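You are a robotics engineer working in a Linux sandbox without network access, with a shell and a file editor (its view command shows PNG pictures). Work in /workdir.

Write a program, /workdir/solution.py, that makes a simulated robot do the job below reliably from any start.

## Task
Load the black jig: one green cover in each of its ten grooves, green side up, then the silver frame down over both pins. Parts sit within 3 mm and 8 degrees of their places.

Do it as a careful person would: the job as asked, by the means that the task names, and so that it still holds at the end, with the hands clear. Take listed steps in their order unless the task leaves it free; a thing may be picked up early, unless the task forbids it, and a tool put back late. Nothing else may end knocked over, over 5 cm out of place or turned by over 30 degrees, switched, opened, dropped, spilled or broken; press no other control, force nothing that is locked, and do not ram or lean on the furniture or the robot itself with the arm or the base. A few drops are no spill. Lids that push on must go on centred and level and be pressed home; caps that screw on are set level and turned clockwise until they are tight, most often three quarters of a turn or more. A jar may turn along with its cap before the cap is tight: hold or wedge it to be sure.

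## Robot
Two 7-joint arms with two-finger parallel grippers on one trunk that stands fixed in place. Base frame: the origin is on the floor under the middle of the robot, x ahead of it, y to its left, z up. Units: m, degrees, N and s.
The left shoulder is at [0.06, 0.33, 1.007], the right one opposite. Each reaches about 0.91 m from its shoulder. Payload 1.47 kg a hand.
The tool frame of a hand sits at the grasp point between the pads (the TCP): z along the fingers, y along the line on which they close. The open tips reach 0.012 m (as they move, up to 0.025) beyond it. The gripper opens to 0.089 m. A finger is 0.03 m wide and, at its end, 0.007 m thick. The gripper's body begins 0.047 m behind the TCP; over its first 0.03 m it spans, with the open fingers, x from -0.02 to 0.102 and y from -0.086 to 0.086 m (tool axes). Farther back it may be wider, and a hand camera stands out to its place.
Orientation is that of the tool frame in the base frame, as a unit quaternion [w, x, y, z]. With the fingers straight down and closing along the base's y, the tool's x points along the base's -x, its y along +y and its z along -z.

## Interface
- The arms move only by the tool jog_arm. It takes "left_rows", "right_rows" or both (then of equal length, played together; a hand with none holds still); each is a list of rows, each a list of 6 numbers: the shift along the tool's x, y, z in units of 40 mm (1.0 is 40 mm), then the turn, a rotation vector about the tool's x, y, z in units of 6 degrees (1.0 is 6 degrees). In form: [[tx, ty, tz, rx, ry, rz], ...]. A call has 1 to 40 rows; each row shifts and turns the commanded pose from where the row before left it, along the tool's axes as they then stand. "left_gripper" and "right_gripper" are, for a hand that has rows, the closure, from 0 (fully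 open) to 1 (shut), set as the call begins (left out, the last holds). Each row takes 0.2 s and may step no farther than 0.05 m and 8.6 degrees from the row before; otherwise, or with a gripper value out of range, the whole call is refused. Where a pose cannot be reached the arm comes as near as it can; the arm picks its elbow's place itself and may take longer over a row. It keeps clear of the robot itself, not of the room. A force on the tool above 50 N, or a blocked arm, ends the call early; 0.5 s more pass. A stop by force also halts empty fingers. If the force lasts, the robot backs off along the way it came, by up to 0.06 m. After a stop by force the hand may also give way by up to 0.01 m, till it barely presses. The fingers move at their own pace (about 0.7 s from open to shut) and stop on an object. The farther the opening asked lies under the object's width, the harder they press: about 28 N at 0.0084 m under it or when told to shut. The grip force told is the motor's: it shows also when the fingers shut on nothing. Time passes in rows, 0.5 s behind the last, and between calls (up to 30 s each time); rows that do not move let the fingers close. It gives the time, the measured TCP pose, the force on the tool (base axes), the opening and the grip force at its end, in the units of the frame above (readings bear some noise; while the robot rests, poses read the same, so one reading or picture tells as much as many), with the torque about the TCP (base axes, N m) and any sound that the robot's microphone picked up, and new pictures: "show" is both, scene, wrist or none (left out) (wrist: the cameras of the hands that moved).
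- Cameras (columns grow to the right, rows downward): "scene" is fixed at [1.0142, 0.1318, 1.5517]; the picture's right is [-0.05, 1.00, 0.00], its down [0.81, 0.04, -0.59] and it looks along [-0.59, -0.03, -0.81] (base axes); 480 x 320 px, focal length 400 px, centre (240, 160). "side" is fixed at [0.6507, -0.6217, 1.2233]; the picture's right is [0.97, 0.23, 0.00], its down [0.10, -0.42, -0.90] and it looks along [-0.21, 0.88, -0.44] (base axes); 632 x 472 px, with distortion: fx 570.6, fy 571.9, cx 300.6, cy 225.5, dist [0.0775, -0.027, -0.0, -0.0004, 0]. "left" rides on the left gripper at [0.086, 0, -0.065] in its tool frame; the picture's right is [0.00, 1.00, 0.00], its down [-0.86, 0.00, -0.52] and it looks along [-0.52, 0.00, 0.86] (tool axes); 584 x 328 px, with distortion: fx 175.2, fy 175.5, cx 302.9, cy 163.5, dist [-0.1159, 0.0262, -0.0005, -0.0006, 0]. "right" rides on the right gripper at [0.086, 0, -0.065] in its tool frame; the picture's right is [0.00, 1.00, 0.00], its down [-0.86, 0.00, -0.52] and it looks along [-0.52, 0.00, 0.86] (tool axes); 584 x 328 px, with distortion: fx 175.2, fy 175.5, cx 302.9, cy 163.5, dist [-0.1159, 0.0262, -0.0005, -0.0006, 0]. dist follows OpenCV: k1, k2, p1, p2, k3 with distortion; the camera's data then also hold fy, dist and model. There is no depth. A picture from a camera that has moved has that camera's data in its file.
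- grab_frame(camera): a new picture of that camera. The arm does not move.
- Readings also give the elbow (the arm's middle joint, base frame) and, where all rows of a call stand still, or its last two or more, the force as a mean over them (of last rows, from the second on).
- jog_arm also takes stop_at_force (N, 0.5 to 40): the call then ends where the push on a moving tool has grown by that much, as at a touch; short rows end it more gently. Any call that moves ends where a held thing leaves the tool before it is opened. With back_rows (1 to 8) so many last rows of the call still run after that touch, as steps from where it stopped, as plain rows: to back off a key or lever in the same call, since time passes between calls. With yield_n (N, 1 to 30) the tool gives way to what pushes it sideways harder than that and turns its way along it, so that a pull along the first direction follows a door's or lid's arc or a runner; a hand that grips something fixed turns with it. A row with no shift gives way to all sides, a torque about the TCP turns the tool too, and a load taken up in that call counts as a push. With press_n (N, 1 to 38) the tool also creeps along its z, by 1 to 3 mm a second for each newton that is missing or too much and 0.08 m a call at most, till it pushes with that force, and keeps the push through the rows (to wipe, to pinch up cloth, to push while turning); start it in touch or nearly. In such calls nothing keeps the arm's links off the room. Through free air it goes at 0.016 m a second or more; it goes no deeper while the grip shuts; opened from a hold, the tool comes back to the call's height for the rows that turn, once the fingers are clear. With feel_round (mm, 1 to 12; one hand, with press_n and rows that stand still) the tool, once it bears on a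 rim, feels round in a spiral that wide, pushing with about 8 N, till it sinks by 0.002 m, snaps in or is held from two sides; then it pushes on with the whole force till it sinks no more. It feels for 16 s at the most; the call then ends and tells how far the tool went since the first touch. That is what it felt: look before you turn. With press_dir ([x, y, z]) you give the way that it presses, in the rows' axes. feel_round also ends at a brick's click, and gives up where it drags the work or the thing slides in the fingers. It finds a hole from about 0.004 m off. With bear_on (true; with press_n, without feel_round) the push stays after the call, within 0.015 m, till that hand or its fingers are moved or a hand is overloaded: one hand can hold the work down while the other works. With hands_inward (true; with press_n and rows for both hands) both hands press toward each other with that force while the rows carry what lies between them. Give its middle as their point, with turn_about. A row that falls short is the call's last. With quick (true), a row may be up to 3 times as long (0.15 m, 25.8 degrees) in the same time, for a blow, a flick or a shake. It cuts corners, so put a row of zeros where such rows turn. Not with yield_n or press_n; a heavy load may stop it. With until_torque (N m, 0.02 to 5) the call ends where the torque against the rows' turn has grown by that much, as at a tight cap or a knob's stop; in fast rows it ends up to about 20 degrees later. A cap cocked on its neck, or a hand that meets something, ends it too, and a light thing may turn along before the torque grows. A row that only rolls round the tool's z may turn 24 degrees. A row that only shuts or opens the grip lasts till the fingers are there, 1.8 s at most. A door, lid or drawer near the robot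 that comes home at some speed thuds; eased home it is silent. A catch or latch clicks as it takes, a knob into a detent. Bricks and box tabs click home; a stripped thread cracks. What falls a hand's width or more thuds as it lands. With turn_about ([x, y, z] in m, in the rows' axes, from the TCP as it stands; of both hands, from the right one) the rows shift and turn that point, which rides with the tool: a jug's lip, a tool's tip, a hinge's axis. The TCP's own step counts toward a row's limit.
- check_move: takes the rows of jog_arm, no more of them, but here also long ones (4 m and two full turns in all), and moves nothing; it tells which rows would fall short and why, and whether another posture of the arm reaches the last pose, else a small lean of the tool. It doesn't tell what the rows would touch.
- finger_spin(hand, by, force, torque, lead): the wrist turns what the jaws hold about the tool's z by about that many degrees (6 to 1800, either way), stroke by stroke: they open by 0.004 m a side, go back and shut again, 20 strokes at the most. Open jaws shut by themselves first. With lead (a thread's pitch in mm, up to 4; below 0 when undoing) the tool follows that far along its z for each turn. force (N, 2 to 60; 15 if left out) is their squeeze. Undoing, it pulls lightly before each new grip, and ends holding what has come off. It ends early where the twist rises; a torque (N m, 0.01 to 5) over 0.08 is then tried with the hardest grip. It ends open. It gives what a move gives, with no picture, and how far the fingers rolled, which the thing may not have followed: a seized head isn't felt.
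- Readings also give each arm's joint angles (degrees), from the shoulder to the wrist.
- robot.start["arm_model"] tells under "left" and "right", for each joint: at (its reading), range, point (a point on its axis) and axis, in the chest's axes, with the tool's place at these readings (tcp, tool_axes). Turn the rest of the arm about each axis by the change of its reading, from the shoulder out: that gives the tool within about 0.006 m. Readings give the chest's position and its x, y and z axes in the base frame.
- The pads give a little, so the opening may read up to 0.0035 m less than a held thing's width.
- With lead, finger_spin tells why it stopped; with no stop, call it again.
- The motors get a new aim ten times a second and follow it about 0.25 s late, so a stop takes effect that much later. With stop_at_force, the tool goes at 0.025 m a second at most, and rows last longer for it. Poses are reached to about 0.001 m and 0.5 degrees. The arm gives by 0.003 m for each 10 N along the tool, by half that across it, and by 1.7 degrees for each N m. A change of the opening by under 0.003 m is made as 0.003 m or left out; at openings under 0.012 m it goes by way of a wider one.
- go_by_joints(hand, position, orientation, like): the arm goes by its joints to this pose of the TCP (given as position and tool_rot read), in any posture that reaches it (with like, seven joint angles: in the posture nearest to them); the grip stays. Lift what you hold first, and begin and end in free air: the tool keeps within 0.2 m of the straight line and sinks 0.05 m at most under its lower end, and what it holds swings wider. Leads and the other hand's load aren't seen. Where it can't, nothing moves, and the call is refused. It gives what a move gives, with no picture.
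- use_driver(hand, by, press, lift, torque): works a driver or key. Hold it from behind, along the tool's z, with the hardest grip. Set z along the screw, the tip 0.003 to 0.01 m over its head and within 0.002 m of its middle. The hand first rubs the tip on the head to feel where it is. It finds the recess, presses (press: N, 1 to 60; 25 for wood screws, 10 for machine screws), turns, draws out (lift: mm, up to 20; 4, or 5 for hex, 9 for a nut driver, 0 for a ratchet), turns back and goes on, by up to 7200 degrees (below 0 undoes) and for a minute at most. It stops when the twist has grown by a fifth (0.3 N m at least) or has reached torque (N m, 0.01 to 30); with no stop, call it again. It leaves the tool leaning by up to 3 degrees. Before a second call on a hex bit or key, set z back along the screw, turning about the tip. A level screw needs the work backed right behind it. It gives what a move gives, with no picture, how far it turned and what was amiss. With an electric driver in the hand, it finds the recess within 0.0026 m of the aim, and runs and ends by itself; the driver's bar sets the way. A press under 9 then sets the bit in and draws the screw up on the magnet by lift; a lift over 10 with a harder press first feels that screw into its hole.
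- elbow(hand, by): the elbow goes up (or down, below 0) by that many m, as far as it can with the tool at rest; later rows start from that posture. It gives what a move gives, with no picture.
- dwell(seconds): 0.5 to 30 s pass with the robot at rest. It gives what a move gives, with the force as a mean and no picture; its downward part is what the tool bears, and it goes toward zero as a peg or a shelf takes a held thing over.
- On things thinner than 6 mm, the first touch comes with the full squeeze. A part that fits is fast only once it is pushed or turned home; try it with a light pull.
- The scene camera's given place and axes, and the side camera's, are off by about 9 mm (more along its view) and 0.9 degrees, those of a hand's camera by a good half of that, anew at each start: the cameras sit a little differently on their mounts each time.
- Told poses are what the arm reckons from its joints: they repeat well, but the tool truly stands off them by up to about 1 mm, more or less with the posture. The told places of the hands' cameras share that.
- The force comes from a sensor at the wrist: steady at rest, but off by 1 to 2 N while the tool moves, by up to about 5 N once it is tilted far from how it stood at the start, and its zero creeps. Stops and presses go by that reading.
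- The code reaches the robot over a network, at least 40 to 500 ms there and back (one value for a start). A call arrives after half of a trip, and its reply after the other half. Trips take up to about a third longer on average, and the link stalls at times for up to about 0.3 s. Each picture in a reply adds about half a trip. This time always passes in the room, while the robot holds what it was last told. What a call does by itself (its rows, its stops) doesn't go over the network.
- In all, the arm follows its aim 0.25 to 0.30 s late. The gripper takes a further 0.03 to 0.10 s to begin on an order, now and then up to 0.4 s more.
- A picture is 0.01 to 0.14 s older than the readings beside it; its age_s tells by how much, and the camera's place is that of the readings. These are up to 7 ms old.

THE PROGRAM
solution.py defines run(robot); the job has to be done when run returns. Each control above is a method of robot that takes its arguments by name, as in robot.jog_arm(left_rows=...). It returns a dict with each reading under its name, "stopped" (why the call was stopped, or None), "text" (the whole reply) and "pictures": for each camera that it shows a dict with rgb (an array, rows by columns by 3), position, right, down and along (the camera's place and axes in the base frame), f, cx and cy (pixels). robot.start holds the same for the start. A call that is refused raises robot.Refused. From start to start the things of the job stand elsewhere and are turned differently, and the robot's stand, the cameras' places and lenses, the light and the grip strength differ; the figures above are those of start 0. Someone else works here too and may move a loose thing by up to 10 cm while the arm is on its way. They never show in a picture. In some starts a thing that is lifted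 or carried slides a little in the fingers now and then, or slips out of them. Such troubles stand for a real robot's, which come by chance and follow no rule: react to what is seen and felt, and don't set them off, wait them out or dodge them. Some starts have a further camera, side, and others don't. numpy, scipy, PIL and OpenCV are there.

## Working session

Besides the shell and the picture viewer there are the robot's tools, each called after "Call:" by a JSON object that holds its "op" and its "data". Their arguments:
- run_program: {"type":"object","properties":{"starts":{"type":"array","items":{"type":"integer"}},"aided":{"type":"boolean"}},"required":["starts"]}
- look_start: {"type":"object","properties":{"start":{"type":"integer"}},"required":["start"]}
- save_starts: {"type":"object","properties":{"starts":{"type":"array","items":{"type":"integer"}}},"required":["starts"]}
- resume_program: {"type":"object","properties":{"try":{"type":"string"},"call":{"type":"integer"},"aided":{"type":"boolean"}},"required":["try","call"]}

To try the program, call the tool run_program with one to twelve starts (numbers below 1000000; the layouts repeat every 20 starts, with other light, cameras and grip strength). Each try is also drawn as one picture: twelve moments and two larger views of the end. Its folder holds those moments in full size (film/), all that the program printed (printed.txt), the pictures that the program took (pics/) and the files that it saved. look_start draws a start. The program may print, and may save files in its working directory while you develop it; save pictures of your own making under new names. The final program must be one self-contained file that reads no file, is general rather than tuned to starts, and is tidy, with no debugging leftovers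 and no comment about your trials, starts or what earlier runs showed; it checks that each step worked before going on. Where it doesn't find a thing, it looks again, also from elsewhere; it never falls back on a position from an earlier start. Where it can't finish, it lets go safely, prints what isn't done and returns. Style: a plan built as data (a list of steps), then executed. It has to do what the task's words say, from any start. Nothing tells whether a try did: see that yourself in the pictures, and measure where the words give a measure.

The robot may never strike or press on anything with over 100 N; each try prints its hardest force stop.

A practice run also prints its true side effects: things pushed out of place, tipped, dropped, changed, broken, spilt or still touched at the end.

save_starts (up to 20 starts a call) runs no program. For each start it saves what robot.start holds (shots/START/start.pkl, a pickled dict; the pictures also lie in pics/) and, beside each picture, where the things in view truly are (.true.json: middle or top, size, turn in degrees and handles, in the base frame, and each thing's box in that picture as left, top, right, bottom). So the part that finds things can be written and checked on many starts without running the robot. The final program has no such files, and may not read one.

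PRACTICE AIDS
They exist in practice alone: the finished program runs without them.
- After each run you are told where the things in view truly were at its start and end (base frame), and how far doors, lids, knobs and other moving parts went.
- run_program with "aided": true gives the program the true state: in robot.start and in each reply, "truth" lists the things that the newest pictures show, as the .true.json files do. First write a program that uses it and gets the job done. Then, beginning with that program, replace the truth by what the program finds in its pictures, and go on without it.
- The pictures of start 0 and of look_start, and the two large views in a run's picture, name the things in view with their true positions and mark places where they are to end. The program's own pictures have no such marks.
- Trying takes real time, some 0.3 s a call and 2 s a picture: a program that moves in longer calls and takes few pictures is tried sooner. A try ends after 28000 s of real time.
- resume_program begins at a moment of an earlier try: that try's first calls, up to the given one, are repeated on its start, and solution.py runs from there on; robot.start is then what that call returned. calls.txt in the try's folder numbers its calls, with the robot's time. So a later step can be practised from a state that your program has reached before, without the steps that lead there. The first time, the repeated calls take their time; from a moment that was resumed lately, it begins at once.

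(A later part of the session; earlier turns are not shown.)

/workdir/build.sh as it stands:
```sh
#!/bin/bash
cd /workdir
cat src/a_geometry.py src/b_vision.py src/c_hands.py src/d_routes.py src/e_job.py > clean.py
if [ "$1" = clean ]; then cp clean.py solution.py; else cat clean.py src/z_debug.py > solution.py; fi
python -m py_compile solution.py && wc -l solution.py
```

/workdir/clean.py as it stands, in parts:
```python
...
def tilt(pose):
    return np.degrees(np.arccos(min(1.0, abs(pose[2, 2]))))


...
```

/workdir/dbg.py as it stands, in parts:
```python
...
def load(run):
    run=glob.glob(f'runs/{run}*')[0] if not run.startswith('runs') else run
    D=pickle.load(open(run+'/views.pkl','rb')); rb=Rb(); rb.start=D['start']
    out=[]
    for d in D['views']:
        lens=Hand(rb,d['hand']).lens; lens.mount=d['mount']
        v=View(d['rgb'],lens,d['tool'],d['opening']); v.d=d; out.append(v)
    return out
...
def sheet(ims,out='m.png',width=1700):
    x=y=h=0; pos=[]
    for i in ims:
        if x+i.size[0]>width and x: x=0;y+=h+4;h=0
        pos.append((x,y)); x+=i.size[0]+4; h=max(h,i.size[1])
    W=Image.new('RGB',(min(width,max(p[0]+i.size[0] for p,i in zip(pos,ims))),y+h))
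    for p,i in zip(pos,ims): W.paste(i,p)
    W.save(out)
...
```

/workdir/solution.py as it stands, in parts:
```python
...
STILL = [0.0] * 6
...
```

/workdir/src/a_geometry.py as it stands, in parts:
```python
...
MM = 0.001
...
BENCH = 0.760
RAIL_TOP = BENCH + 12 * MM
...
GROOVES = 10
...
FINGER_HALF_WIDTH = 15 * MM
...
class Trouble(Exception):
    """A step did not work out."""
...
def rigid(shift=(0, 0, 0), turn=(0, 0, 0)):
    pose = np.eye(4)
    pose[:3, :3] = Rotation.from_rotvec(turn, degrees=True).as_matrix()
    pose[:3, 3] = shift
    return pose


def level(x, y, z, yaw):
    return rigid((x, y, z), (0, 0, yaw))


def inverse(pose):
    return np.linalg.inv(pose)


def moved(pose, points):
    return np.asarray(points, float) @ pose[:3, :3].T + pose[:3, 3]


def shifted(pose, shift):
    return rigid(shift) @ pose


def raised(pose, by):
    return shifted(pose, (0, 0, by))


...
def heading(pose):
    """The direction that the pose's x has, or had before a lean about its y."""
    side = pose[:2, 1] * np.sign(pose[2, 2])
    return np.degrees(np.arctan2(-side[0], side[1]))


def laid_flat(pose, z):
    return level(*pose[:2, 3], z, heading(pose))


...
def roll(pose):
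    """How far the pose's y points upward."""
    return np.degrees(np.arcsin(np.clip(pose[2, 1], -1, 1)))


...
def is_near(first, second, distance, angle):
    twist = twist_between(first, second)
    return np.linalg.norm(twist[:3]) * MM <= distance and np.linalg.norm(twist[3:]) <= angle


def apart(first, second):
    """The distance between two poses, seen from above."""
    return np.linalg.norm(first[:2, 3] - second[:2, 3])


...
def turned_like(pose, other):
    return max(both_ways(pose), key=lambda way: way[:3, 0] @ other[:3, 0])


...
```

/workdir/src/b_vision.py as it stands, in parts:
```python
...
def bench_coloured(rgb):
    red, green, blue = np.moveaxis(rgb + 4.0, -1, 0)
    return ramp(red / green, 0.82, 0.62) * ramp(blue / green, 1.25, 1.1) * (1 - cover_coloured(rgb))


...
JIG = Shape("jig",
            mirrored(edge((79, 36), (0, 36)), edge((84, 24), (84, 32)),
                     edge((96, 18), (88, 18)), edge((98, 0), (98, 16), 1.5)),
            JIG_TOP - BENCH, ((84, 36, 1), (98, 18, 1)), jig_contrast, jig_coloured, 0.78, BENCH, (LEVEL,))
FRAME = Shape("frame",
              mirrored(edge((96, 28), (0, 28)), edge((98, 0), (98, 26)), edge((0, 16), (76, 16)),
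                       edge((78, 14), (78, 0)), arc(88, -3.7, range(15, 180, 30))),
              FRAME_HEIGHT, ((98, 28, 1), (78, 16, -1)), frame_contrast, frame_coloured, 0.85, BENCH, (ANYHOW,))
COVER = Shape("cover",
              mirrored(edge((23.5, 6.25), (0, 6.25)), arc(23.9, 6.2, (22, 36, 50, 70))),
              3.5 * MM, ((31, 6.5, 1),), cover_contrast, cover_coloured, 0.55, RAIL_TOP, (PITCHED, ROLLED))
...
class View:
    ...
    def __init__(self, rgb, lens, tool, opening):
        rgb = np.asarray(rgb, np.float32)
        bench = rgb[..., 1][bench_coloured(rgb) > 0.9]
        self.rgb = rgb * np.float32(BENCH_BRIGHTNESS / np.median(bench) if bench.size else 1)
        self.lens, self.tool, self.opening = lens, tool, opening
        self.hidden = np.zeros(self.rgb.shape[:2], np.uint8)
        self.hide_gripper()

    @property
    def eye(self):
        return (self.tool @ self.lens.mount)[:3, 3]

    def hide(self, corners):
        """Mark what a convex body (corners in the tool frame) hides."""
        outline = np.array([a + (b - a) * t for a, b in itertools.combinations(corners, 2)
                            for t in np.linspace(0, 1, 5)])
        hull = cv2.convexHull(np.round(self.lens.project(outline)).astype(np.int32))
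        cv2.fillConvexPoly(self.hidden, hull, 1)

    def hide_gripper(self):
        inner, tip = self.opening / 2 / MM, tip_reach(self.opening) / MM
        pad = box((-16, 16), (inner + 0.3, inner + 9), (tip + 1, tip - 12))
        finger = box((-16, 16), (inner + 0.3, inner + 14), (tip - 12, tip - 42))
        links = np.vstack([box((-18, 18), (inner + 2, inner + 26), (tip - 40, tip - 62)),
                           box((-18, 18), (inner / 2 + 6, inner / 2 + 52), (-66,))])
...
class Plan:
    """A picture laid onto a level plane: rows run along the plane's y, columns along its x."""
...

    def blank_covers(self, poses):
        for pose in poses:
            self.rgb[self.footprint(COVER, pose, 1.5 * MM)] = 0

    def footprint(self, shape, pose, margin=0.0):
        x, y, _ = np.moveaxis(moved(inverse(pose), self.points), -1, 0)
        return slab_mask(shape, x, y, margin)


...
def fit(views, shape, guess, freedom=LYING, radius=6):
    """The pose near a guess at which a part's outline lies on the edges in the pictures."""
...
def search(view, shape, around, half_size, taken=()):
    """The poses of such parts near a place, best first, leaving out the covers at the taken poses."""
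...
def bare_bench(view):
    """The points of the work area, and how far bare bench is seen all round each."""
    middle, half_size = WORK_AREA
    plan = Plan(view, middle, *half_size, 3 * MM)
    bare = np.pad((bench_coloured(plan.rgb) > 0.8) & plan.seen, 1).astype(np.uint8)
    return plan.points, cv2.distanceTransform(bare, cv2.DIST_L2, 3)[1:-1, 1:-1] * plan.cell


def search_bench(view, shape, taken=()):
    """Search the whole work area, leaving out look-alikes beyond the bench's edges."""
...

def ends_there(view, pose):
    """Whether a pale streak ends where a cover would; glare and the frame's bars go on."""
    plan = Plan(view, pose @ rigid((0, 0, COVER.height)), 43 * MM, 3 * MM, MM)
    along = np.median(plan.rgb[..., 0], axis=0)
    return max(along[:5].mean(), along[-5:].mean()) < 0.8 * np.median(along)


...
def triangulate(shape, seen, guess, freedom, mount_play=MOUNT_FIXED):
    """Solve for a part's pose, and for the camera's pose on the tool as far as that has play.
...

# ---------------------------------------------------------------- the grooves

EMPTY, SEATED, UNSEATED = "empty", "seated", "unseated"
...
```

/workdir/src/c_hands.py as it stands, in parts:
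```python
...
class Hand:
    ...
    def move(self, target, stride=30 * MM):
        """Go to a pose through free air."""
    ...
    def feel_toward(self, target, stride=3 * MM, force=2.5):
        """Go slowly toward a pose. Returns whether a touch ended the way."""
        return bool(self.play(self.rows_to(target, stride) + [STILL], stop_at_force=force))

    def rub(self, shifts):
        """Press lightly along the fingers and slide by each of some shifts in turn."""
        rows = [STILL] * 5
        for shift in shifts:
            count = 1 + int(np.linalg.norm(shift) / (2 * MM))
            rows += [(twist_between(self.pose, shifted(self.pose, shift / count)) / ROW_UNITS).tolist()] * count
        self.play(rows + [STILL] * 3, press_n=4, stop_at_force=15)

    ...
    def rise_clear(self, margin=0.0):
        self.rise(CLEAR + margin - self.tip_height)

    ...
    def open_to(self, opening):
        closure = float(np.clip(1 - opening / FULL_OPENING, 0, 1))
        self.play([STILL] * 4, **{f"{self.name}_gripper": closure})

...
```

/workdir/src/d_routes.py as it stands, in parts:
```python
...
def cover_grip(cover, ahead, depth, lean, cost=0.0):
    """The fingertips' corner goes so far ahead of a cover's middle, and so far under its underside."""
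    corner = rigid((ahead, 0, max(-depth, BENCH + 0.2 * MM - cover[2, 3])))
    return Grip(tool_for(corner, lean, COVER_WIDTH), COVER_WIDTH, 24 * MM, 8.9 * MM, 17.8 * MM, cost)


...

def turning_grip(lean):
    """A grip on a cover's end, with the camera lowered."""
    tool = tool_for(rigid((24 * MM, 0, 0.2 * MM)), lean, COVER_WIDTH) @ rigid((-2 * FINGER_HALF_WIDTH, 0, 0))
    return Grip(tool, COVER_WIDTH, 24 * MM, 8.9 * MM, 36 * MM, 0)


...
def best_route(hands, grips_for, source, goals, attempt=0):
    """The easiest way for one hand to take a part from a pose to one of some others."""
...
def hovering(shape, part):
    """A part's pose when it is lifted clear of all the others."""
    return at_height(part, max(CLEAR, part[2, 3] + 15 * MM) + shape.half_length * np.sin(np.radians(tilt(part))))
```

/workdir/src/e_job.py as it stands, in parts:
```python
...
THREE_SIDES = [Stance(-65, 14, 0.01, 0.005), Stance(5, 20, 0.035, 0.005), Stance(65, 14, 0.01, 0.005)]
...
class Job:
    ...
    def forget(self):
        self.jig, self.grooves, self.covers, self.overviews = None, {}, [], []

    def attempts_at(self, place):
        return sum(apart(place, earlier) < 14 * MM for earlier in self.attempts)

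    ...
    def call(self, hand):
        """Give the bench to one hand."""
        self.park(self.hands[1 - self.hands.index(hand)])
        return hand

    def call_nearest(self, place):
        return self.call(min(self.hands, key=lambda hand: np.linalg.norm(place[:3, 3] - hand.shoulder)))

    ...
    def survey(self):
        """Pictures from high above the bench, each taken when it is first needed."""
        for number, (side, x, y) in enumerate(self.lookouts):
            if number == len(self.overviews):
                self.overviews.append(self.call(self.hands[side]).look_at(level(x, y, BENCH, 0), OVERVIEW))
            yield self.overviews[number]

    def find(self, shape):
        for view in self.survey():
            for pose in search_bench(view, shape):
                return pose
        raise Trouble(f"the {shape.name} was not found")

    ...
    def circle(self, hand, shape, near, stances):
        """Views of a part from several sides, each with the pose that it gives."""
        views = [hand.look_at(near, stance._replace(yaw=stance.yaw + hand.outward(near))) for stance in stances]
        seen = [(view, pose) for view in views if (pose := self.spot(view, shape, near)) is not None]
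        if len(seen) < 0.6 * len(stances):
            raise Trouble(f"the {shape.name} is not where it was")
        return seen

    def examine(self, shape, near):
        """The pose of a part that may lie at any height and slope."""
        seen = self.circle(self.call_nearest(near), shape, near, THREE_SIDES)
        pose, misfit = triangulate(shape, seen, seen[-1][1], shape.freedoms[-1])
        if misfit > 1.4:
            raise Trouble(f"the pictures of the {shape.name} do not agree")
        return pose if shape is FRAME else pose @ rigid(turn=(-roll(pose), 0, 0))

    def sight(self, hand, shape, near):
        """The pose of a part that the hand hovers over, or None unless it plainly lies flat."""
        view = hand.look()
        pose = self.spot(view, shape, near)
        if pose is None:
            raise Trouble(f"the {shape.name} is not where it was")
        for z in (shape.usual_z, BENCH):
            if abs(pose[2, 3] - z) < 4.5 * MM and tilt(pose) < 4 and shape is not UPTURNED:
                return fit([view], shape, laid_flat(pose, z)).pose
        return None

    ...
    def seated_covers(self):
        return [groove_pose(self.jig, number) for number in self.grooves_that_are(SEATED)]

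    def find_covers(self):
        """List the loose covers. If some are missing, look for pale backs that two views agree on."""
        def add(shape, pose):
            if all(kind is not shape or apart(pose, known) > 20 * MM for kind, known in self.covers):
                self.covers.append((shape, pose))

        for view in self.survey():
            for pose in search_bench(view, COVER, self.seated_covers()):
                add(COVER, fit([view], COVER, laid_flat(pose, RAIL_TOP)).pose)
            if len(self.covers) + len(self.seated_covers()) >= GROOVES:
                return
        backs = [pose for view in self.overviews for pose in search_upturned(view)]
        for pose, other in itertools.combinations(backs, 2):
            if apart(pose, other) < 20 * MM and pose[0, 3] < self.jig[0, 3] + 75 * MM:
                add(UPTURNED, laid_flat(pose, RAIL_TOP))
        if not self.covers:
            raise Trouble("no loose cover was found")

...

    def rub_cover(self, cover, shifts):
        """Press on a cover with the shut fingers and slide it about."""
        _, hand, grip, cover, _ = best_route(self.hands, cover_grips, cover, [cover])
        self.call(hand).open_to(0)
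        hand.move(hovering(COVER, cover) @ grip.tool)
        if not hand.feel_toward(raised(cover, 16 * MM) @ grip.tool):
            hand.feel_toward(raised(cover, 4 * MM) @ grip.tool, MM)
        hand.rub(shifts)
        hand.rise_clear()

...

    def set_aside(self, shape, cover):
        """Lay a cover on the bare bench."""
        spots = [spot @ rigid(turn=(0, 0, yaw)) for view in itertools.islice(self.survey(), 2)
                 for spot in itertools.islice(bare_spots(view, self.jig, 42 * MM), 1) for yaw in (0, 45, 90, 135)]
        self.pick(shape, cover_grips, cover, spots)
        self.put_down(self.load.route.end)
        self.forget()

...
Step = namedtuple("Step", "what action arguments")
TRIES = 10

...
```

```bash
cd /workdir; cat > ed.py <<'E'
def sub(f,a,b,n=1):
    s=open(f).read(); assert s.count(a)>=1,(f,a); assert n!=1 or s.count(a)==1,(f,a,s.count(a)); open(f,'w').write(s.replace(a,b))
A,B,C,D,E='src/a_geometry.py','src/b_vision.py','src/c_hands.py','src/d_routes.py','src/e_job.py'
E
python - <<'E'
from ed import *
sub(B,'''    def blank_covers(self, poses):''','''    @property
    def bare(self):
        return (bench_coloured(self.rgb) > 0.8) & self.seen

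    def room(self, free):
        """How far each cell is from the nearest one that is not free."""
        return cv2.distanceTransform(np.pad(free, 1).astype(np.uint8), cv2.DIST_L2, 3)[1:-1, 1:-1] * self.cell

    def blank_covers(self, poses):''')
sub(B,'''    bare = np.pad((bench_coloured(plan.rgb) > 0.8) & plan.seen, 1).astype(np.uint8)
    return plan.points, cv2.distanceTransform(bare, cv2.DIST_L2, 3)[1:-1, 1:-1] * plan.cell
''','''    return plan.points, plan.room(plan.bare)
''')
sub(B,'''def ends_there(view, pose):''','''def way_out(views, cover, jig):
    """A straight way over bare bench that leads a cover into the open.

    Returns the place to press on, with its x along the way, and the way's length.
    """
    plans = [Plan(view, laid_flat(cover, BENCH), 0.18, 0.18, 1.5 * MM) for view in views]
    plan, bare = plans[0], np.any([plan.bare for plan in plans], axis=0)
    room = plan.room((bare | plan.footprint(COVER, cover, 4 * MM)) & ~plan.footprint(JIG, jig))
    x, y, _ = np.moveaxis(abs(moved(inverse(plan.origin), plan.points)), -1, 0)
    row, column = np.unravel_index(np.argmax(room * (x < 18.5 * MM) * (y < 3.5 * MM)), room.shape)
    angles, steps, ahead = np.radians(range(0, 360, 6))[:, None], np.arange(100), round(27 * MM / plan.cell)
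    rays = room[np.round(row + steps * np.sin(angles)).astype(int), np.round(column + steps * np.cos(angles)).astype(int)]
    passable = np.minimum.accumulate(rays, axis=1)[:, ahead:] >= min(10 * MM, room[row, column] - MM)
    merit = (np.minimum(rays, 55 * MM) - 0.1 * steps * plan.cell)[:, :-ahead] * passable
    ray, step = np.unravel_index(np.argmax(merit), merit.shape)
    place = level(*plan.points[row, column][:2], cover[2, 3], heading(cover) + np.degrees(angles[ray, 0]))
    return place, step * plan.cell


def ends_there(view, pose):''')
sub(B,'''# ---------------------------------------------------------------- the grooves
''','''def agreed_pose(shape, seen):
    """The pose of a part on which all three views agree, or else two of them."""
    for some in [seen, *itertools.combinations(seen, 2)]:
        pose, misfit = triangulate(shape, some, some[-1][1], shape.freedoms[-1])
        if misfit < 1.4:
            return pose if shape is FRAME else pose @ rigid(turn=(-roll(pose), 0, 0))
    raise Trouble(f"the pictures of the {shape.name} do not agree")


# ---------------------------------------------------------------- the grooves
''')
sub(D,'''def turning_grip(lean):''','''def flat_grips(cover, _):
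    """Upright fingers, which take the least room."""
    return [cover_grip(cover, -FINGER_HALF_WIDTH, 1.5 * MM, 0)]


def turning_grip(lean):''')
s=open(E).read()
a=s.index("        seen = self.circle(self.call_nearest(near), shape, near, THREE_SIDES)"); b=s.index("    def sight(self")
s=s[:a]+"        return agreed_pose(shape, self.circle(self.call_nearest(near), shape, near, THREE_SIDES))\n\n"+s[b:]
a=s.index("    def rub_cover(self"); b=s.index("    def set_aside(self")
s=s[:a]+'''    def rub_cover(self, cover, shifts, grips_for=cover_grips):
        """Press on a cover with the shut fingers and slide it about."""
        _, hand, grip, cover, _ = best_route(self.hands, grips_for, cover, [shifted(cover, sum(shifts))])
        self.call(hand).open_to(0)
        hand.move(hovering(COVER, cover) @ grip.tool)
        if not hand.feel_toward(raised(cover, 16 * MM) @ grip.tool):
            hand.feel_toward(raised(cover, 4 * MM) @ grip.tool, MM)
        hand.rub(shifts)
        hand.rise_clear()

    def make_room(self, shape, cover):
        """Part a cover from what is too close for a finger: on the bench by a drag, else by a rub to both sides."""
        self.attempts.append(cover)
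        seen = self.circle(self.call_nearest(cover), shape, cover, THREE_SIDES)
        cover = agreed_pose(shape, seen)
        if cover[2, 3] < RAIL_TOP - 2.5 * MM:
            place, length = way_out([view for view, _ in seen], cover, self.jig)
            self.rub_cover(place @ rigid((11 * MM, 0, 0)), [length * place[:3, 0]], flat_grips)
        else:
            self.rub_cover(cover, [by * MM * cover[:3, 1] for by in (13, -26, 13)])
        self.forget()

'''+s[b:]
open(E,'w').write(s)
sub(E,"apart(place, earlier) < 14 * MM","apart(place, earlier) < 25 * MM")
sub(E,'''            for pose in search_bench(view, COVER, self.seated_covers()):
                add(COVER, fit([view], COVER, laid_flat(pose, RAIL_TOP)).pose)
            if len(self.covers) + len(self.seated_covers()) >= GROOVES:''','''            for pose in search_bench(view, COVER, seated):
                pose = fit([view], COVER, laid_flat(pose, RAIL_TOP)).pose
                if not any(is_near(turned_like(pose, cover), cover, 25 * MM, 12) for cover in seated):
                    add(COVER, pose)
            if len(self.covers) + len(seated) >= GROOVES:''')
sub(E,'''        for view in self.survey():
            for pose in search_bench(view, COVER, seated):''','''        seated = self.seated_covers()
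        for view in self.survey():
            for pose in search_bench(view, COVER, seated):''')
sub(E,"TRIES = 10","TRIES = 16")
E
./build.sh; cat > t11.py <<'E'
exec(open('dbg.py').read())
import re
ims=[]
for r,pick in (('020_start36',(0,4,6,7)),('020_start39',(0,4)),('020_start37',(0,2))):
    V=load(r); log=open(glob.glob(f'runs/{r}')[0]+'/debug.txt').read().split('\n'); cases=[]; looks=[]
    for l in log:
        m=re.search(r'\] look (\d+)',l)
        if m: looks.append(int(m[1]))
        m=re.search(r'follow_jig jig v \d+ \[([-\d.]+), ([-\d.]+), 0.76\] ([-\d.]+)',l)
        if m: jig=level(float(m[1]),float(m[2]),BENCH,float(m[3]))
        m=re.search(r'TRI (upturned )?cover .* misfit [\d.]+ \[([-\d.]+), ([-\d.]+), ([-\d.]+)\] ([-\d.]+)',l)
        if m: cases.append((looks[-3:],level(*map(float,m.groups()[1:])),jig))
    for k in pick:
        ns,cover,jig=cases[k]; views=[V[n] for n in ns]
        place,length=way_out(views,cover,jig)
        o=level(*cover[:2,3],BENCH,0); plans=[Plan(v,o,0.14,0.14,0.7*MM) for v in views]
        im=np.where(plans[1].seen[...,None],plans[1].rgb,plans[0].rgb).astype(np.uint8).copy()
        bare=np.any([p.bare for p in plans],axis=0); im[bare]=im[bare]//2+np.uint8([0,0,110])
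        P=lambda p: tuple(((p[:2]-o[:2,3]+0.14)/0.0007).astype(int).tolist())
        for s in (0,length):
            c=[P(moved(place,(s+x*MM,y*MM,0))) for x,y in ((-4,-7),(26,-7),(26,7),(-4,7))]; cv2.polylines(im,[np.array(c)],True,(255,0,0),1)
        cv2.line(im,P(place[:3,3]),P(moved(place,(length,0,0))),(255,255,0),1)
        ims.append(Image.fromarray(im[::-1])); print(r,k,round(length,3),round(heading(place)))
sheet(ims)
E
python t11.py
```

```text
1491 solution.py
020_start36 0 0.003 -98
020_start36 4 0.0 -109
020_start36 6 0.094 60
020_start36 7 0.087 74
020_start39 0 0.036 132
020_start39 4 0.042 108
020_start37 0 0.003 -42
020_start37 2 0.117 91
```

View /workdir/m.png

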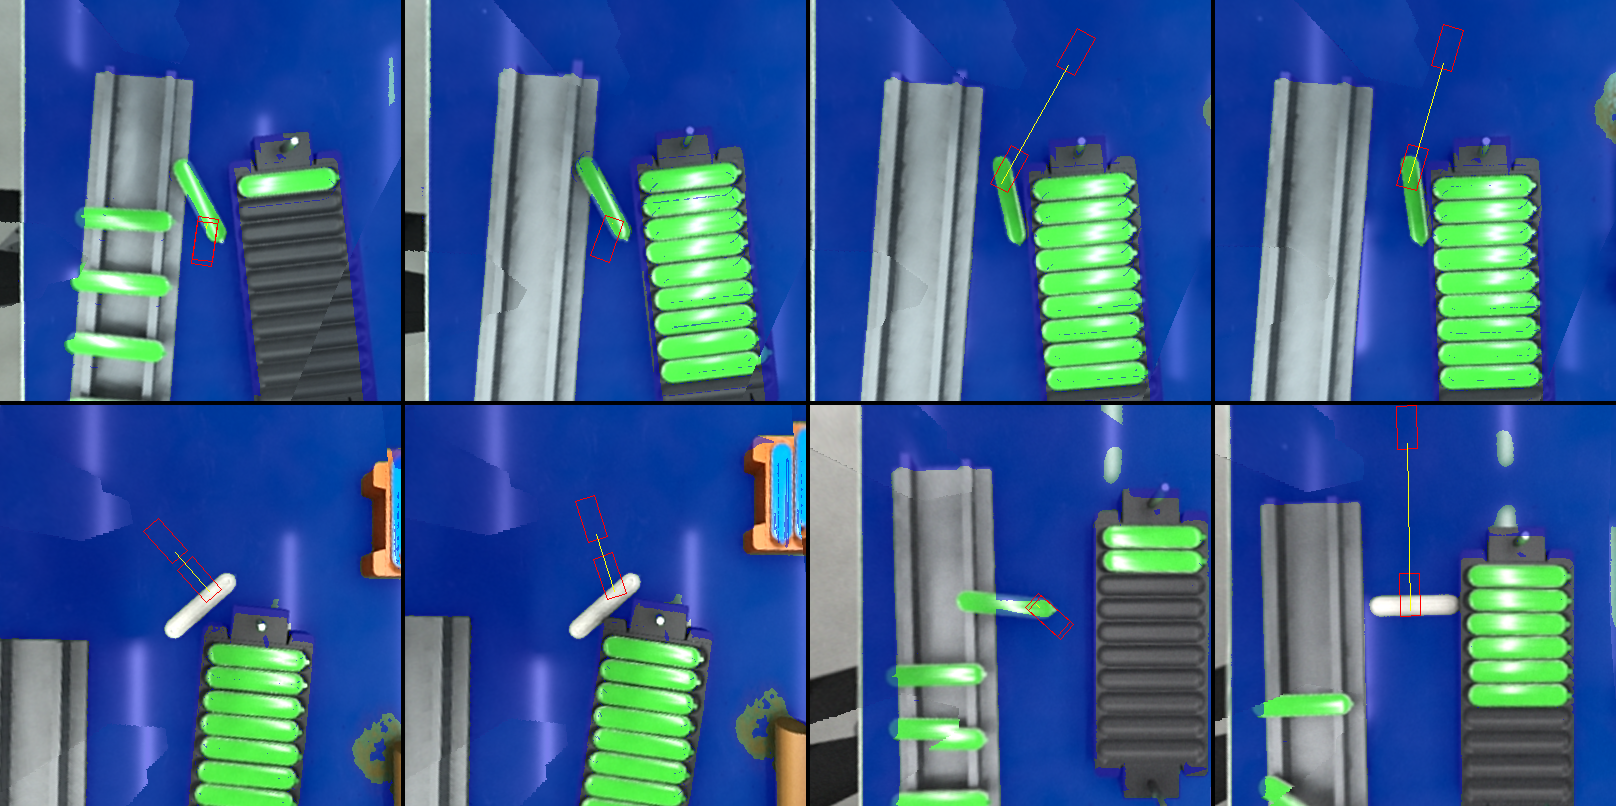

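```bash
cd /workdir; python - <<'E'
from ed import *
s=open(B).read()
a=s.index("def way_out("); b=s.index("def ends_there(")
s=s[:a]+'''def way_out(views, cover, jig):
    """A straight way over bare bench that leads a cover into the open, or as far as it goes.

    Returns the place to press on, with its x along the way, and the way's length.
    """
    plans = [Plan(view, laid_flat(cover, BENCH), 0.18, 0.18, 1.5 * MM) for view in views]
    plan, bare = plans[0], np.any([plan.bare for plan in plans], axis=0)
    itself = plan.footprint(COVER, cover, 4 * MM + np.sin(np.radians(tilt(cover))) * COVER.half_length)
    room = plan.room((bare | itself) & ~plan.footprint(JIG, jig))
    x, y, _ = np.moveaxis(abs(moved(inverse(plan.origin), plan.points)), -1, 0)
    row, column = np.unravel_index(np.argmax(room * (x < 18.5 * MM) * (y < 3.5 * MM)), room.shape)
    angles, steps = np.radians(range(0, 360, 4)), np.arange(100)
    rays = room[row + np.outer(np.sin(angles), steps).round().astype(int),
                column + np.outer(np.cos(angles), steps).round().astype(int)]
    finger, lengths = round(27 * MM / plan.cell), steps * plan.cell
    passable = np.minimum.accumulate(rays, axis=1)[:, finger:] >= min(10 * MM, room[row, column] - MM)
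    merit = np.where(rays > 50 * MM, 1 - lengths, rays + 0.3 * lengths)[:, :-finger] * passable
    ray, step = np.unravel_index(np.argmax(merit), merit.shape)
    yaw = heading(cover) + np.degrees(angles[ray])
    return level(*plan.points[row, column][:2], cover[2, 3], yaw), lengths[step]


'''+s[b:]
open(B,'w').write(s)
E
./build.sh; python t11.py
```

```text
1494 solution.py
020_start36 0 0.122 86
020_start36 4 0.122 87
020_start36 6 0.086 63
020_start36 7 0.082 74
020_start39 0 0.032 130
020_start39 4 0.038 98
020_start37 0 0.122 90
020_start37 2 0.086 81
```

View /workdir/m.png

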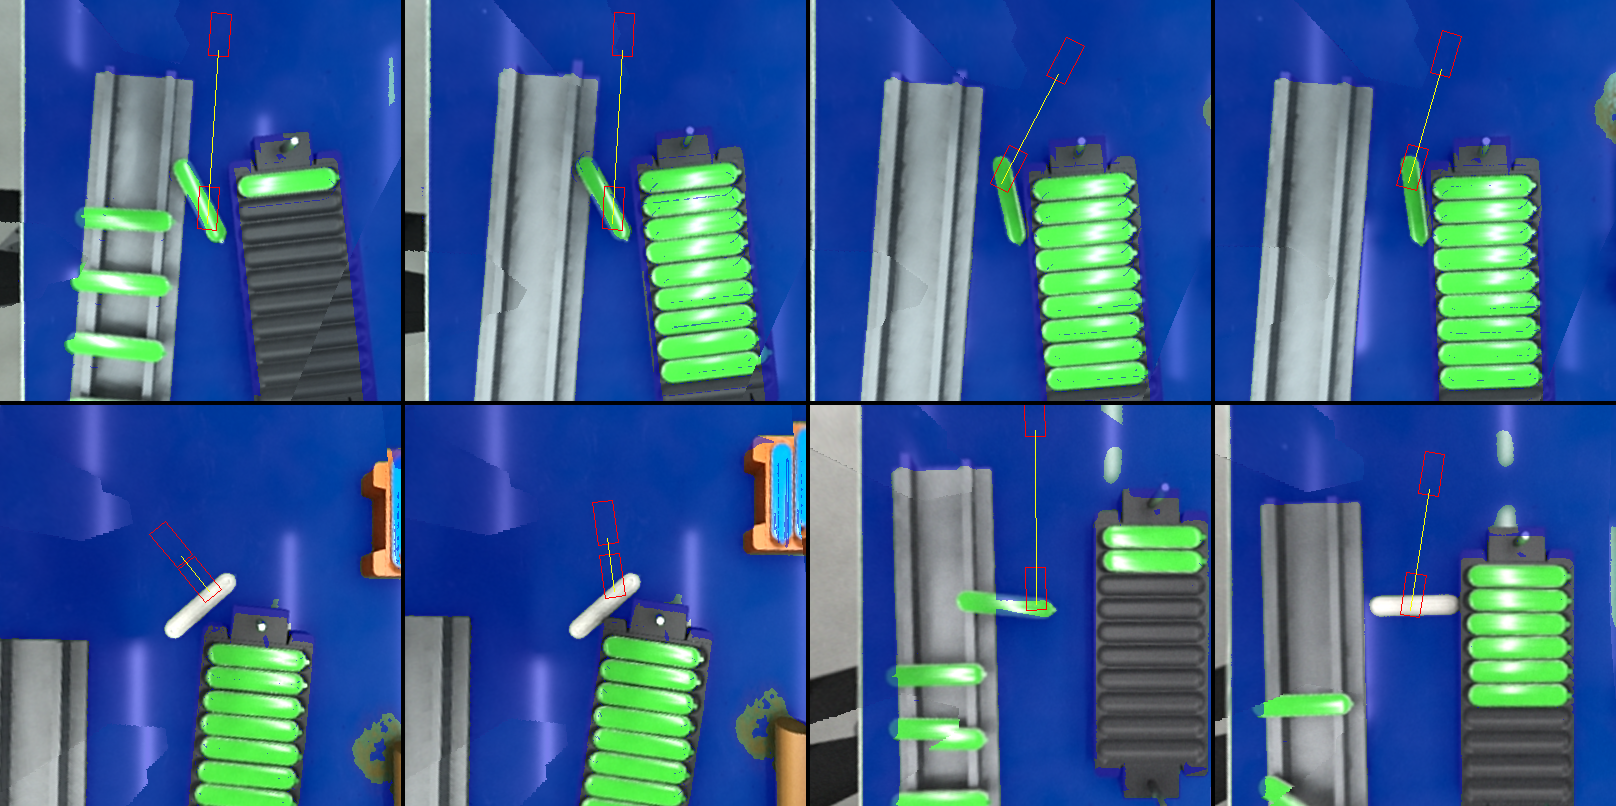

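```bash
cd /workdir; cat src/x_flip.py src/x_pins.py; head -5 runs/013_start27/calls.txt; ls runs/013_start27; grep -n "c35[0-2]\]\|c34[5-9]\]" runs/020_start36/debug.txt | cut -c1-120;  grep -n "c29[0-8]\]" runs/020_start39/debug.txt | cut -c1-120; sed -n '340,352p' runs/020_start36/calls.txt
```

```text
def _run(robot):
    job = Job(robot); [carry_out(job, s, robot) for s in PLAN[:3]]
    job.inspect_grooves(); job.find_covers(); job.covers.sort(key=lambda c: -c[1][1, 3])
    def lies():
        h = job.hands[0]; h.look_at(h.pose, OVERVIEW)
        print([(t["centre"], t["yaw"], t["tilt"]) for t in h.reply["truth"] if t["name"] == "green cover" and t["centre"][2] < 0.77])
    global UPTURNED
    keep, cover = UPTURNED, job.covers[0][1]
    for k in range(4):
        UPTURNED = replace(COVER) if k % 2 == 0 else keep
        try:
            job.turn_over(cover)
        except Trouble as e:
            print(k, e); job.recover()
        lies(); job.inspect_grooves()
        t = [t for t in job.hands[0].look_at(level(job.jig[0, 3] - 0.05, 0.4, BENCH, 0), OVERVIEW) and job.hands[0].reply["truth"] if t["name"] == "green cover" and t["centre"][2] < 0.77][0]
        cover = level(*t["centre"][:2], BENCH, t["yaw"])

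def _run(robot):
    job = Job(robot); [carry_out(job, s, robot) for s in PLAN[:2]]; job.hands[LEFT].shoulder = job.hands[LEFT].shoulder + (-1, 0, 0); job.lookouts = [l for l in job.lookouts if l[0] == RIGHT]
    job.inspect_grooves(); close = job.jig
    seat = lambda jig: at_height(jig, FRAME_SEAT)
    hand = job.pick(FRAME, frame_grips, laid_flat(job.find(FRAME), BENCH), [seat(job.jig)])
    def truth(n): return [t for t in hand.reply["truth"] if t["name"] == n][0]
    for force, off in [(4,(0,0,0)),(4,(0,-1,0)),(4,(0,1,0)),(4,(0,-2,0)),(4,(0,2,0)),(7,(0,-2,0)),(7,(0,2,0)),(7,(0,-3,0)),(7,(0,3,0)),(7,(1.5,0,0)),(7,(-1.5,0,0)),(7,(0,0,1)),(7,(0,0,-1)),(4,(0,0,1)),(4,(0,0,-1))]:
        job.bring_to_jig(seat); job.sight_load()
        jig = job.jig @ level(off[0] * MM, off[1] * MM, 0, off[2])
        hand.settle(job.tool_to_put(at_height(jig, PIN_TOP + 3 * MM)))
        st = hand.feel_toward(job.tool_to_put(at_height(jig, FRAME_SEAT)), MM, force)
        z = (hand.pose @ job.load.pose)[2, 3]; hand.look(); f = truth("hold-down frame"); j = truth("black grooved jig")
        print(force, off, "aside-close", _r(twist_between(close, job.jig)[[0, 1, 5]]), st, round((z - PIN_TOP) * 1e3, 1), "tilt", f["tilt"], f["centre"], j["centre"][:2], j["yaw"])
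        hand.rise_clear()
1 6.0 s jog_arm
2 12.0 s jog_arm
3 15.3 s jog_arm
4 16.1 s jog_arm
5 21.2 s jog_arm
calls.txt
debug.txt
film
film.png
pics
printed.txt
solution.py
views.pkl
187:[651s c347] look 83 right load_groove [0.597, -0.05, 0.832] yaw 7 lean 12 w 0.0176 F 0.0 [23.0, 28.0, 6.0, 106.0, -1
188:[651s c347]    groove [0.595, -0.051] seated err [-0.5, 0.4, 0.0] 0.1 tilt 0
189:[651s c347] DO pick cover  [0.525, 0.054, 0.772] 
190:[663s c352] look 84 left sight [0.535, 0.034, 0.831] yaw -64 lean 12 w 0.0235 F 0.1 [-12.0, 29.0, 44.0, 116.0, -23.0
191:[663s c352] DO examine cover [0.525, 0.054, 0.772]
139:[558s c290] look 64 left sight_load [0.65, 0.224, 0.808] yaw -5 lean 12 w 0.0131 F 22.1 [20.0, 30.0, -10.0, 109.0, 8
140:[558s c290]    fit sight_load cover v 64 [0.6461, 0.224, 0.7816] -5.3 tilt 0.3 moved [-0.05, 0.01, 0.04, 0.0, 0.21, 
141:[558s c290]    fit jig_stays jig v 64 [0.6515, 0.2754, 0.76] 84.6 tilt 0.0 moved [-0.02, -0.03, -0.0, 0.0, 0.0, -0.0
142:[568s c298] look 65 left load_groove [0.651, 0.223, 0.833] yaw -5 lean 12 w 0.0177 F 0.2 [21.0, 27.0, -11.0, 108.0, 
143:[568s c298]    groove [0.647, 0.224] seated err [-0.4, -1.1, -0.0] -0.4 tilt 0
144:[568s c298] DO turn_over [0.614, 0.369, 0.772]
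340 637.1 s jog_arm
341 638.6 s jog_arm
342 640.8 s jog_arm
343 641.7 s jog_arm
344 643.3 s jog_arm
345 645.7 s jog_arm
346 646.6 s jog_arm
347 648.4 s jog_arm
348 649.8 s jog_arm
349 650.7 s jog_arm
350 652.0 s jog_arm
351 655.9 s jog_arm
352 657.5 s jog_arm
```

```bash
cd /workdir; python - <<'E'
import pickle
S=pickle.load(open('runs/020_start36/views.pkl','rb'))['start']
m={h:{'point':[None,S['arm_model'][h]['point'][1]],'axis':[None]*6+[S['arm_model'][h]['axis'][6]]} for h in('left','right')}
print(m)
open('src/x_resume.py','w').write(f'''
_run0 = _run
def _run(robot):
    s = robot.jog_arm(left_rows=[STILL], right_rows=[STILL], show="wrist")
    s["arm_model"] = {m!r}
    robot.start = s
    _run0(robot)
''')
E
./build.sh; cat src/x_resume.py >> solution.py
```

```text
{'left': {'point': [None, [0.06, 0.33, 0.0]], 'axis': [None, None, None, None, None, None, [0.0016, -0.0004, 1.0]]}, 'right': {'point': [None, [0.06, -0.33, 0.0]], 'axis': [None, None, None, None, None, None, [-0.0001, 0.0003, -1.0]]}}
1494 solution.py
```

Call:
{"op": "resume_program", "data": {"try": "020_start36", "call": 350, "aided": true}}

```text
start 36: the program ran to its end; ended at 1862 s after 478 calls; force stops 0; side effects: none; picture: runs/021_start36/film.png
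truly, at the start (base frame, m): black grooved jig middle [0.589, 0.001, 0.777], turned -84.0 degrees; green cover middle [0.487, 0.125, 0.774], turned -4.0 degrees; green cover middle [0.482, 0.085, 0.774], turned -2.0 degrees; green cover middle [0.479, 0.045, 0.774], turned -2.0 degrees; green cover middle [0.477, 0.004, 0.774], turned -4.0 degrees; green cover middle [0.473, -0.036, 0.774], turned -7.0 degrees; green cover middle [0.472, -0.076, 0.774], turned -4.0 degrees; green cover middle [0.468, -0.116, 0.774], turned -2.0 degrees; green cover middle [0.465, -0.154, 0.774], turned -5.0 degrees; green cover middle [0.462, -0.195, 0.774], turned -6.0 degrees; green cover middle [0.46, -0.235, 0.774], turned -7.0 degrees; hold-down frame middle [0.61, -0.231, 0.764], turned 61.0 degrees; ribbed cover rest middle [0.473, -0.055, 0.766], turned -95.0 degrees; plastic cover middle [0.698, 0.28, 0.776], turned -90.0 degrees; hand roller middle [0.71, 0.062, 0.772], turned -90.0 degrees; press lever middle [0.809, -0.22, 1.078], turned to -0.0 degrees (shut 0.0, open 80.0)
truly, at the end (base frame, m): black grooved jig middle [0.594, 0.002, 0.777], turned -87.0 degrees; green cover middle [0.521, 0.065, 0.763], turned -94.0 degrees; green cover middle [0.592, 0.068, 0.776], turned 2.0 degrees; green cover middle [0.593, 0.053, 0.776], turned 3.0 degrees; green cover middle [0.593, 0.039, 0.776], turned 3.0 degrees; green cover middle [0.593, 0.024, 0.776], turned 3.0 degrees; green cover middle [0.595, 0.009, 0.776], turned 3.0 degrees; green cover middle [0.596, -0.005, 0.776], turned 3.0 degrees; green cover middle [0.595, -0.02, 0.776], turned 2.0 degrees; green cover middle [0.596, -0.035, 0.776], turned 3.0 degrees; green cover middle [0.597, -0.049, 0.776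], turned 3.0 degrees; hold-down frame middle [0.622, -0.258, 0.764], turned 62.0 degrees; plastic cover middle [0.699, 0.444, 0.776], turned -94.0 degrees; plastic cover middle [0.713, 0.442, 0.776], turned -94.0 degrees; plastic cover middle [0.728, 0.441, 0.776], turned -94.0 degrees; plastic cover middle [0.743, 0.442, 0.776], turned -94.0 degrees
truly, parts that move: press lever turns from 0 (shut) to 80 (open) degrees: -0 at the start, -0 to -0 on the way, -0 at the end; roller wheel turns from 0 (shut) to 360 (open) degrees: 0.4 at the start, 0.4 to 0.4 on the way, 0.4 at the end; press ram slides from 0 (shut) to 28 (open) mm: 0 at the start, 0 to 0 on the way, 0 at the end; clear key slides from 0 (shut) to 2 (open) mm: -0 at the start, -0 to -0 on the way, -0 at the end
seat cover 10: the fingers met something on their way to the cover
seat cover 10: the fingers met something on their way to the cover
seat cover 10: the fingers met something on their way to the cover
seat cover 10: the fingers met something on their way to the cover
seat cover 10: the fingers met something on their way to the cover
seat cover 10: the fingers met something on their way to the cover
seat cover 10: the fingers met something on their way to the cover
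seat cover 10: the left hand did not get where it was sent
seat cover 10: the cover is not where it was
seat cover 10: the fingers met something on their way to the cover
seat cover 10: the fingers met something on their way to the cover
seat cover 10: the fingers met something on their way to the cover
seat cover 10: the fingers met something on their way to the cover
seat cover 10: the fingers met something on their way to the cover
seat cover 10: the fingers met something on their way to the cover
seat cover 10: the fingers met something on their way to the cover
Not done: seat cover 10; check all ten covers; put the frame over the pins; take the hands clear
```

Call:
{"op": "resume_program", "data": {"try": "020_start39", "call": 298, "aided": true}}

```text
start 39: the program ran to its end; ended at 3026 s after 772 calls; force stops 0; side effects: none; picture: runs/022_start39/film.png
truly, at the start (base frame, m): black grooved jig middle [0.651, 0.276, 0.777], turned -95.0 degrees; green cover middle [0.507, 0.333, 0.774], turned 0.0 degrees; green cover middle [0.505, 0.294, 0.774], turned 2.0 degrees; green cover middle [0.505, 0.253, 0.774], turned 2.0 degrees; green cover middle [0.505, 0.212, 0.774], turned -1.0 degrees; green cover middle [0.504, 0.172, 0.774], turned -3.0 degrees; green cover middle [0.505, 0.132, 0.774], turned -1.0 degrees; green cover middle [0.504, 0.092, 0.774], turned 2.0 degrees; green cover middle [0.504, 0.053, 0.774], turned -1.0 degrees; green cover middle [0.503, 0.013, 0.774], turned -2.0 degrees; green cover middle [0.504, -0.028, 0.774], turned -3.0 degrees; hold-down frame middle [0.679, -0.085, 0.764], turned -85.0 degrees; ribbed cover rest middle [0.505, 0.153, 0.766], turned -91.0 degrees; plastic cover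 middle [0.748, 0.43, 0.776], turned -90.0 degrees; plastic cover middle [0.763, 0.43, 0.776], turned -90.0 degrees; press lever middle [0.859, -0.07, 1.078], turned to -0.0 degrees (shut 0.0, open 80.0)
truly, at the end (base frame, m): 
truly, parts that move: press lever turns from 0 (shut) to 80 (open) degrees: -0 at the start, -0 to -0 on the way, -0 at the end; roller wheel turns from 0 (shut) to 360 (open) degrees: 0.4 at the start, 0.4 to 0.4 on the way, 0.4 at the end; press ram slides from 0 (shut) to 28 (open) mm: 0 at the start, 0 to 0 on the way, 0 at the end; clear key slides from 0 (shut) to 2 (open) mm: -0 at the start, -0 to -0 on the way, -0 at the end; top small drawer unit drawer slides from 0 (shut) to 315 (open) mm: 0 at the start, 0 to 0 on the way, 0 at the end; plus-one key slides from 0 (shut) to 2 (open) mm: -0 at the start, -0 to -0 on the way, -0 at the end
seat cover 10: the fingers met something on their way to the upturned cover
seat cover 10: the fingers met something on their way to the upturned cover
seat cover 10: the fingers met something on their way to the upturned cover
seat cover 10: the fingers met something on their way to the upturned cover
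seat cover 10: the fingers met something on their way to the upturned cover
seat cover 10: the jig is not where it was
seat cover 10: the fingers met something on their way to the upturned cover
seat cover 10: the fingers met something on their way to the upturned cover
seat cover 10: the fingers met something on their way to the upturned cover
seat cover 10: the fingers met something on their way to the upturned cover
seat cover 10: the fingers met something on their way to the upturned cover
seat cover 10: the fingers met something on their way to the upturned cover
seat cover 10: the fingers met something on their way to the upturned cover
seat cover 10: the jig is not where it was
seat cover 10: the fingers met something on their way to the upturned cover
seat cover 10: the fingers met something on their way to the upturned cover
Not done: seat cover 10; check all ten covers; put the frame over the pins; take the hands clear
```

```bash
cd /workdir; for r in 021 022; do grep -E "DO (make|rub|set|turn)|TRI.*cover|MOVED|STOP|TROUBLE" runs/$r*/debug.txt | sed -E 's/\[-?0.0, -?0.0, -?0.0\] //g; s/stopped in row.*//' | cut -c1-130 | sed -n '3,42p'; echo; done
```

```text
[789s c62] TRI cover 3 misfit 0.21 [0.5258, 0.056, 0.7625] -61.5 tilt 9.2 err [-0.2, 0.0, 3.5] 0.5 tilt 8
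[798s c65] STOP left [0.5357, 0.0369, 0.8026] tip 0.7756 [-0.3, 0.0, -0.3] 0.0235 
[798s c65] TROUBLE the fingers met something on their way to the cover
[846s c83] TRI cover 3 misfit 0.37 [0.5258, 0.0562, 0.7628] -61.1 tilt 8.9 err [-0.2, 0.2, 3.8] 0.9 tilt 8
[855s c86] STOP left [0.5374, 0.0345, 0.8028] tip 0.7758 [-0.5, 0.2, 0.3] 0.024 
[855s c86] TROUBLE the fingers met something on their way to the cover
[874s c93] DO make_room cover [0.528, 0.062, 0.772]
[889s c99] TRI cover 3 misfit 0.28 [0.5259, 0.0563, 0.7626] 118.8 tilt 9.3 err [-0.1, 0.3, 3.6] 0.8 tilt 8
[889s c99] DO rub_cover [0.532, 0.051, 0.763]  
[907s c105] STOP right [0.5314, 0.0518, 0.7919] tip 0.7671 [-0.2, 0.5, -0.4] 0.0 
[922s c107] MOVED black grooved jig [2.0, 0.0, 0.0, -1.0]
[938s c114] DO set_aside cover [0.526, 0.064, 0.772]
[965s c129] TRI cover 3 misfit 0.26 [0.5237, 0.0588, 0.7631] -63.9 tilt 8.4 err [-0.3, -0.2, 4.1] 1.1 tilt 9
[975s c132] STOP left [0.526, 0.0535, 0.7974] tip 0.7703 [-0.5, -0.1, -0.8] 0.0231 
[975s c132] TROUBLE the fingers met something on their way to the cover
[1015s c149] TRI cover 3 misfit 0.27 [0.5236, 0.0586, 0.7625] -63.8 tilt 10.0 err [-0.4, -0.4, 3.5] 1.2 tilt 9
[1025s c152] STOP left [0.5343, 0.0361, 0.8012] tip 0.7743 [-0.3, 0.1, -0.4] 0.0244 
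[1025s c152] TROUBLE the fingers met something on their way to the cover
[1069s c169] STOP left [0.5342, 0.0355, 0.8009] tip 0.7729 [-1.2, -0.1, 0.1] 0.0235 
[1069s c169] TROUBLE the fingers met something on their way to the cover
[1094s c177] DO make_room cover [0.527, 0.051, 0.772]
[1108s c183] TRI cover 3 misfit 0.21 [0.5236, 0.0586, 0.7632] 116.2 tilt 9.7 err [-0.4, -0.4, 4.2] 1.2 tilt 9
[1108s c183] DO rub_cover [0.533, 0.055, 0.763]  
[1159s c198] DO set_aside cover [0.525, 0.049, 0.772]
[1187s c213] TRI cover 3 misfit 0.26 [0.5204, 0.0588, 0.7629] -73.0 tilt 10.4 err [-0.6, 0.8, 3.9] 1.0 tilt 13
[1198s c216] STOP left [0.5265, 0.0391, 0.7929] tip 0.7657 [-1.3, 0.2, 0.1] 0.024 
[1198s c216] TROUBLE the fingers met something on their way to the cover
[1220s c225] DO make_room cover [0.526, 0.056, 0.773]
[1237s c231] TRI cover 3 misfit 0.27 [0.5203, 0.0587, 0.7616] 106.2 tilt 5.2 err [-0.7, 0.7, 2.6] 0.2 tilt 13
[1237s c231] DO rub_cover [0.53, 0.053, 0.762]  
[1252s c235] STOP left [0.5306, 0.053, 0.7904] tip 0.7656 [-0.2, 0.2, -0.2] 0.0 
[1305s c253] STOP right [0.5187, 0.0794, 0.7999] tip 0.7719 [-0.2, 0.5, 0.4] 0.0244 
[1305s c253] TROUBLE the fingers met something on their way to the cover
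[1324s c261] DO make_room cover [0.524, 0.07, 0.772]
[1339s c267] TRI cover 3 misfit 0.2 [0.5202, 0.062, 0.7624] 97.7 tilt 11.5 err [0.2, -0.0, 3.4] 0.7 tilt 18
[1339s c267] DO rub_cover [0.529, 0.055, 0.762]  
[1353s c271] STOP left [0.5293, 0.0543, 0.7908] tip 0.7661 [-0.2, 0.2, -0.4] 0.0 
[1400s c285] TROUBLE the left hand did not get where it was sent
[1418s c293] DO set_aside cover [0.525, 0.067, 0.772]
[1441s c304] TROUBLE the cover is not where it was

[746s c72] DO turn_over [0.619, 0.36, 0.772]
[800s c84] TRI upturned cover 3 misfit 0.48 [0.6195, 0.3742, 0.7577] 41.8 tilt 7.5 err [0.5, 0.2, -2.3] -0.2 tilt 180
[808s c87] STOP left [0.6226, 0.3778, 0.8038] tip 0.7761 [-0.3, 0.5, -0.3] 0.0239 
[808s c87] TROUBLE the fingers met something on their way to the upturned cover
[876s c111] DO turn_over [0.615, 0.369, 0.772]
[932s c123] TRI upturned cover 3 misfit 0.49 [0.6196, 0.3742, 0.758] 41.4 tilt 5.3 err [0.6, 0.2, -2.0] -0.6 tilt 180
[939s c126] STOP left [0.6345, 0.3872, 0.8028] tip 0.7751 [-0.4, 0.7, -0.1] 0.0243 
[939s c126] TROUBLE the fingers met something on their way to the upturned cover
[1002s c150] DO make_room upturned cover [0.615, 0.368, 0.772]
[1048s c157] TRI upturned cover 3 misfit 0.53 [0.6194, 0.3739, 0.7574] 41.4 tilt 5.7 err [0.4, -0.1, -2.6] -0.6 tilt 180
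[1048s c157] DO rub_cover [0.618, 0.392, 0.757]  
[1130s c185] DO set_aside upturned cover [0.615, 0.369, 0.772]
[1185s c196] TRI upturned cover 3 misfit 0.52 [0.6193, 0.374, 0.7572] 41.8 tilt 6.7 err [0.3, -0.0, -2.8] -0.2 tilt 180
[1193s c199] STOP left [0.6228, 0.3772, 0.8032] tip 0.7756 [-0.2, 0.5, 0.1] 0.0236 
[1193s c199] TROUBLE the fingers met something on their way to the upturned cover
[1266s c225] DO turn_over [0.616, 0.378, 0.772]
[1321s c237] TRI upturned cover 3 misfit 0.47 [0.6195, 0.3742, 0.7582] 41.5 tilt 6.2 err [0.5, 0.2, -1.8] -0.5 tilt 180
[1328s c240] STOP left [0.6341, 0.3871, 0.8028] tip 0.7751 [-0.7, 0.4, 0.1] 0.0239 
[1328s c240] TROUBLE the fingers met something on their way to the upturned cover
[1398s c267] DO turn_over [0.614, 0.352, 0.772]
[1453s c279] TRI upturned cover 3 misfit 0.62 [0.6194, 0.3739, 0.7581] 41.6 tilt 5.9 err [0.4, -0.1, -1.9] -0.4 tilt 180
[1461s c282] STOP left [0.6344, 0.387, 0.8027] tip 0.7748 [-0.5, 0.5, -0.2] 0.0236 
[1461s c282] TROUBLE the fingers met something on their way to the upturned cover
[1481s c290] TROUBLE the jig is not where it was
[1543s c313] DO turn_over [0.618, 0.349, 0.772]
[1600s c326] TRI upturned cover 3 misfit 0.5 [0.6191, 0.3741, 0.7576] 41.5 tilt 7.5 err [0.1, 0.1, -2.4] -0.5 tilt 180
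[1608s c329] STOP left [0.613, 0.3688, 0.8019] tip 0.7741 [-0.8, 0.3, 0.2] 0.0236 
[1608s c329] TROUBLE the fingers met something on their way to the upturned cover
[1676s c354] DO turn_over [0.616, 0.378, 0.772]
[1725s c366] TRI upturned cover 3 misfit 0.49 [0.6196, 0.3743, 0.7582] 41.5 tilt 3.5 err [0.6, 0.3, -1.8] -0.5 tilt 180
[1733s c369] STOP left [0.6142, 0.3696, 0.8026] tip 0.775 [-0.6, 1.0, 0.1] 0.0243 
[1733s c369] TROUBLE the fingers met something on their way to the upturned cover
[1801s c395] DO turn_over [0.619, 0.359, 0.772]
[1847s c407] TRI upturned cover 3 misfit 0.44 [0.6198, 0.3743, 0.7581] 41.7 tilt 6.2 err [0.8, 0.3, -1.9] -0.3 tilt 180
[1855s c410] STOP left [0.6147, 0.3692, 0.8027] tip 0.7751 [-0.9, 0.4, -0.2] 0.0236 
[1855s c410] TROUBLE the fingers met something on their way to the upturned cover
[1920s c434] DO set_aside upturned cover [0.619, 0.351, 0.772]
[1971s c444] TRI upturned cover 3 misfit 0.5 [0.6196, 0.3741, 0.7582] 41.7 tilt 6.8 err [0.6, 0.1, -1.8] -0.3 tilt 180
[1979s c447] STOP left [0.6343, 0.3874, 0.8029] tip 0.7752 [-1.4, 0.8, 0.3] 0.0236 
[1979s c447] TROUBLE the fingers met something on their way to the upturned cover
```

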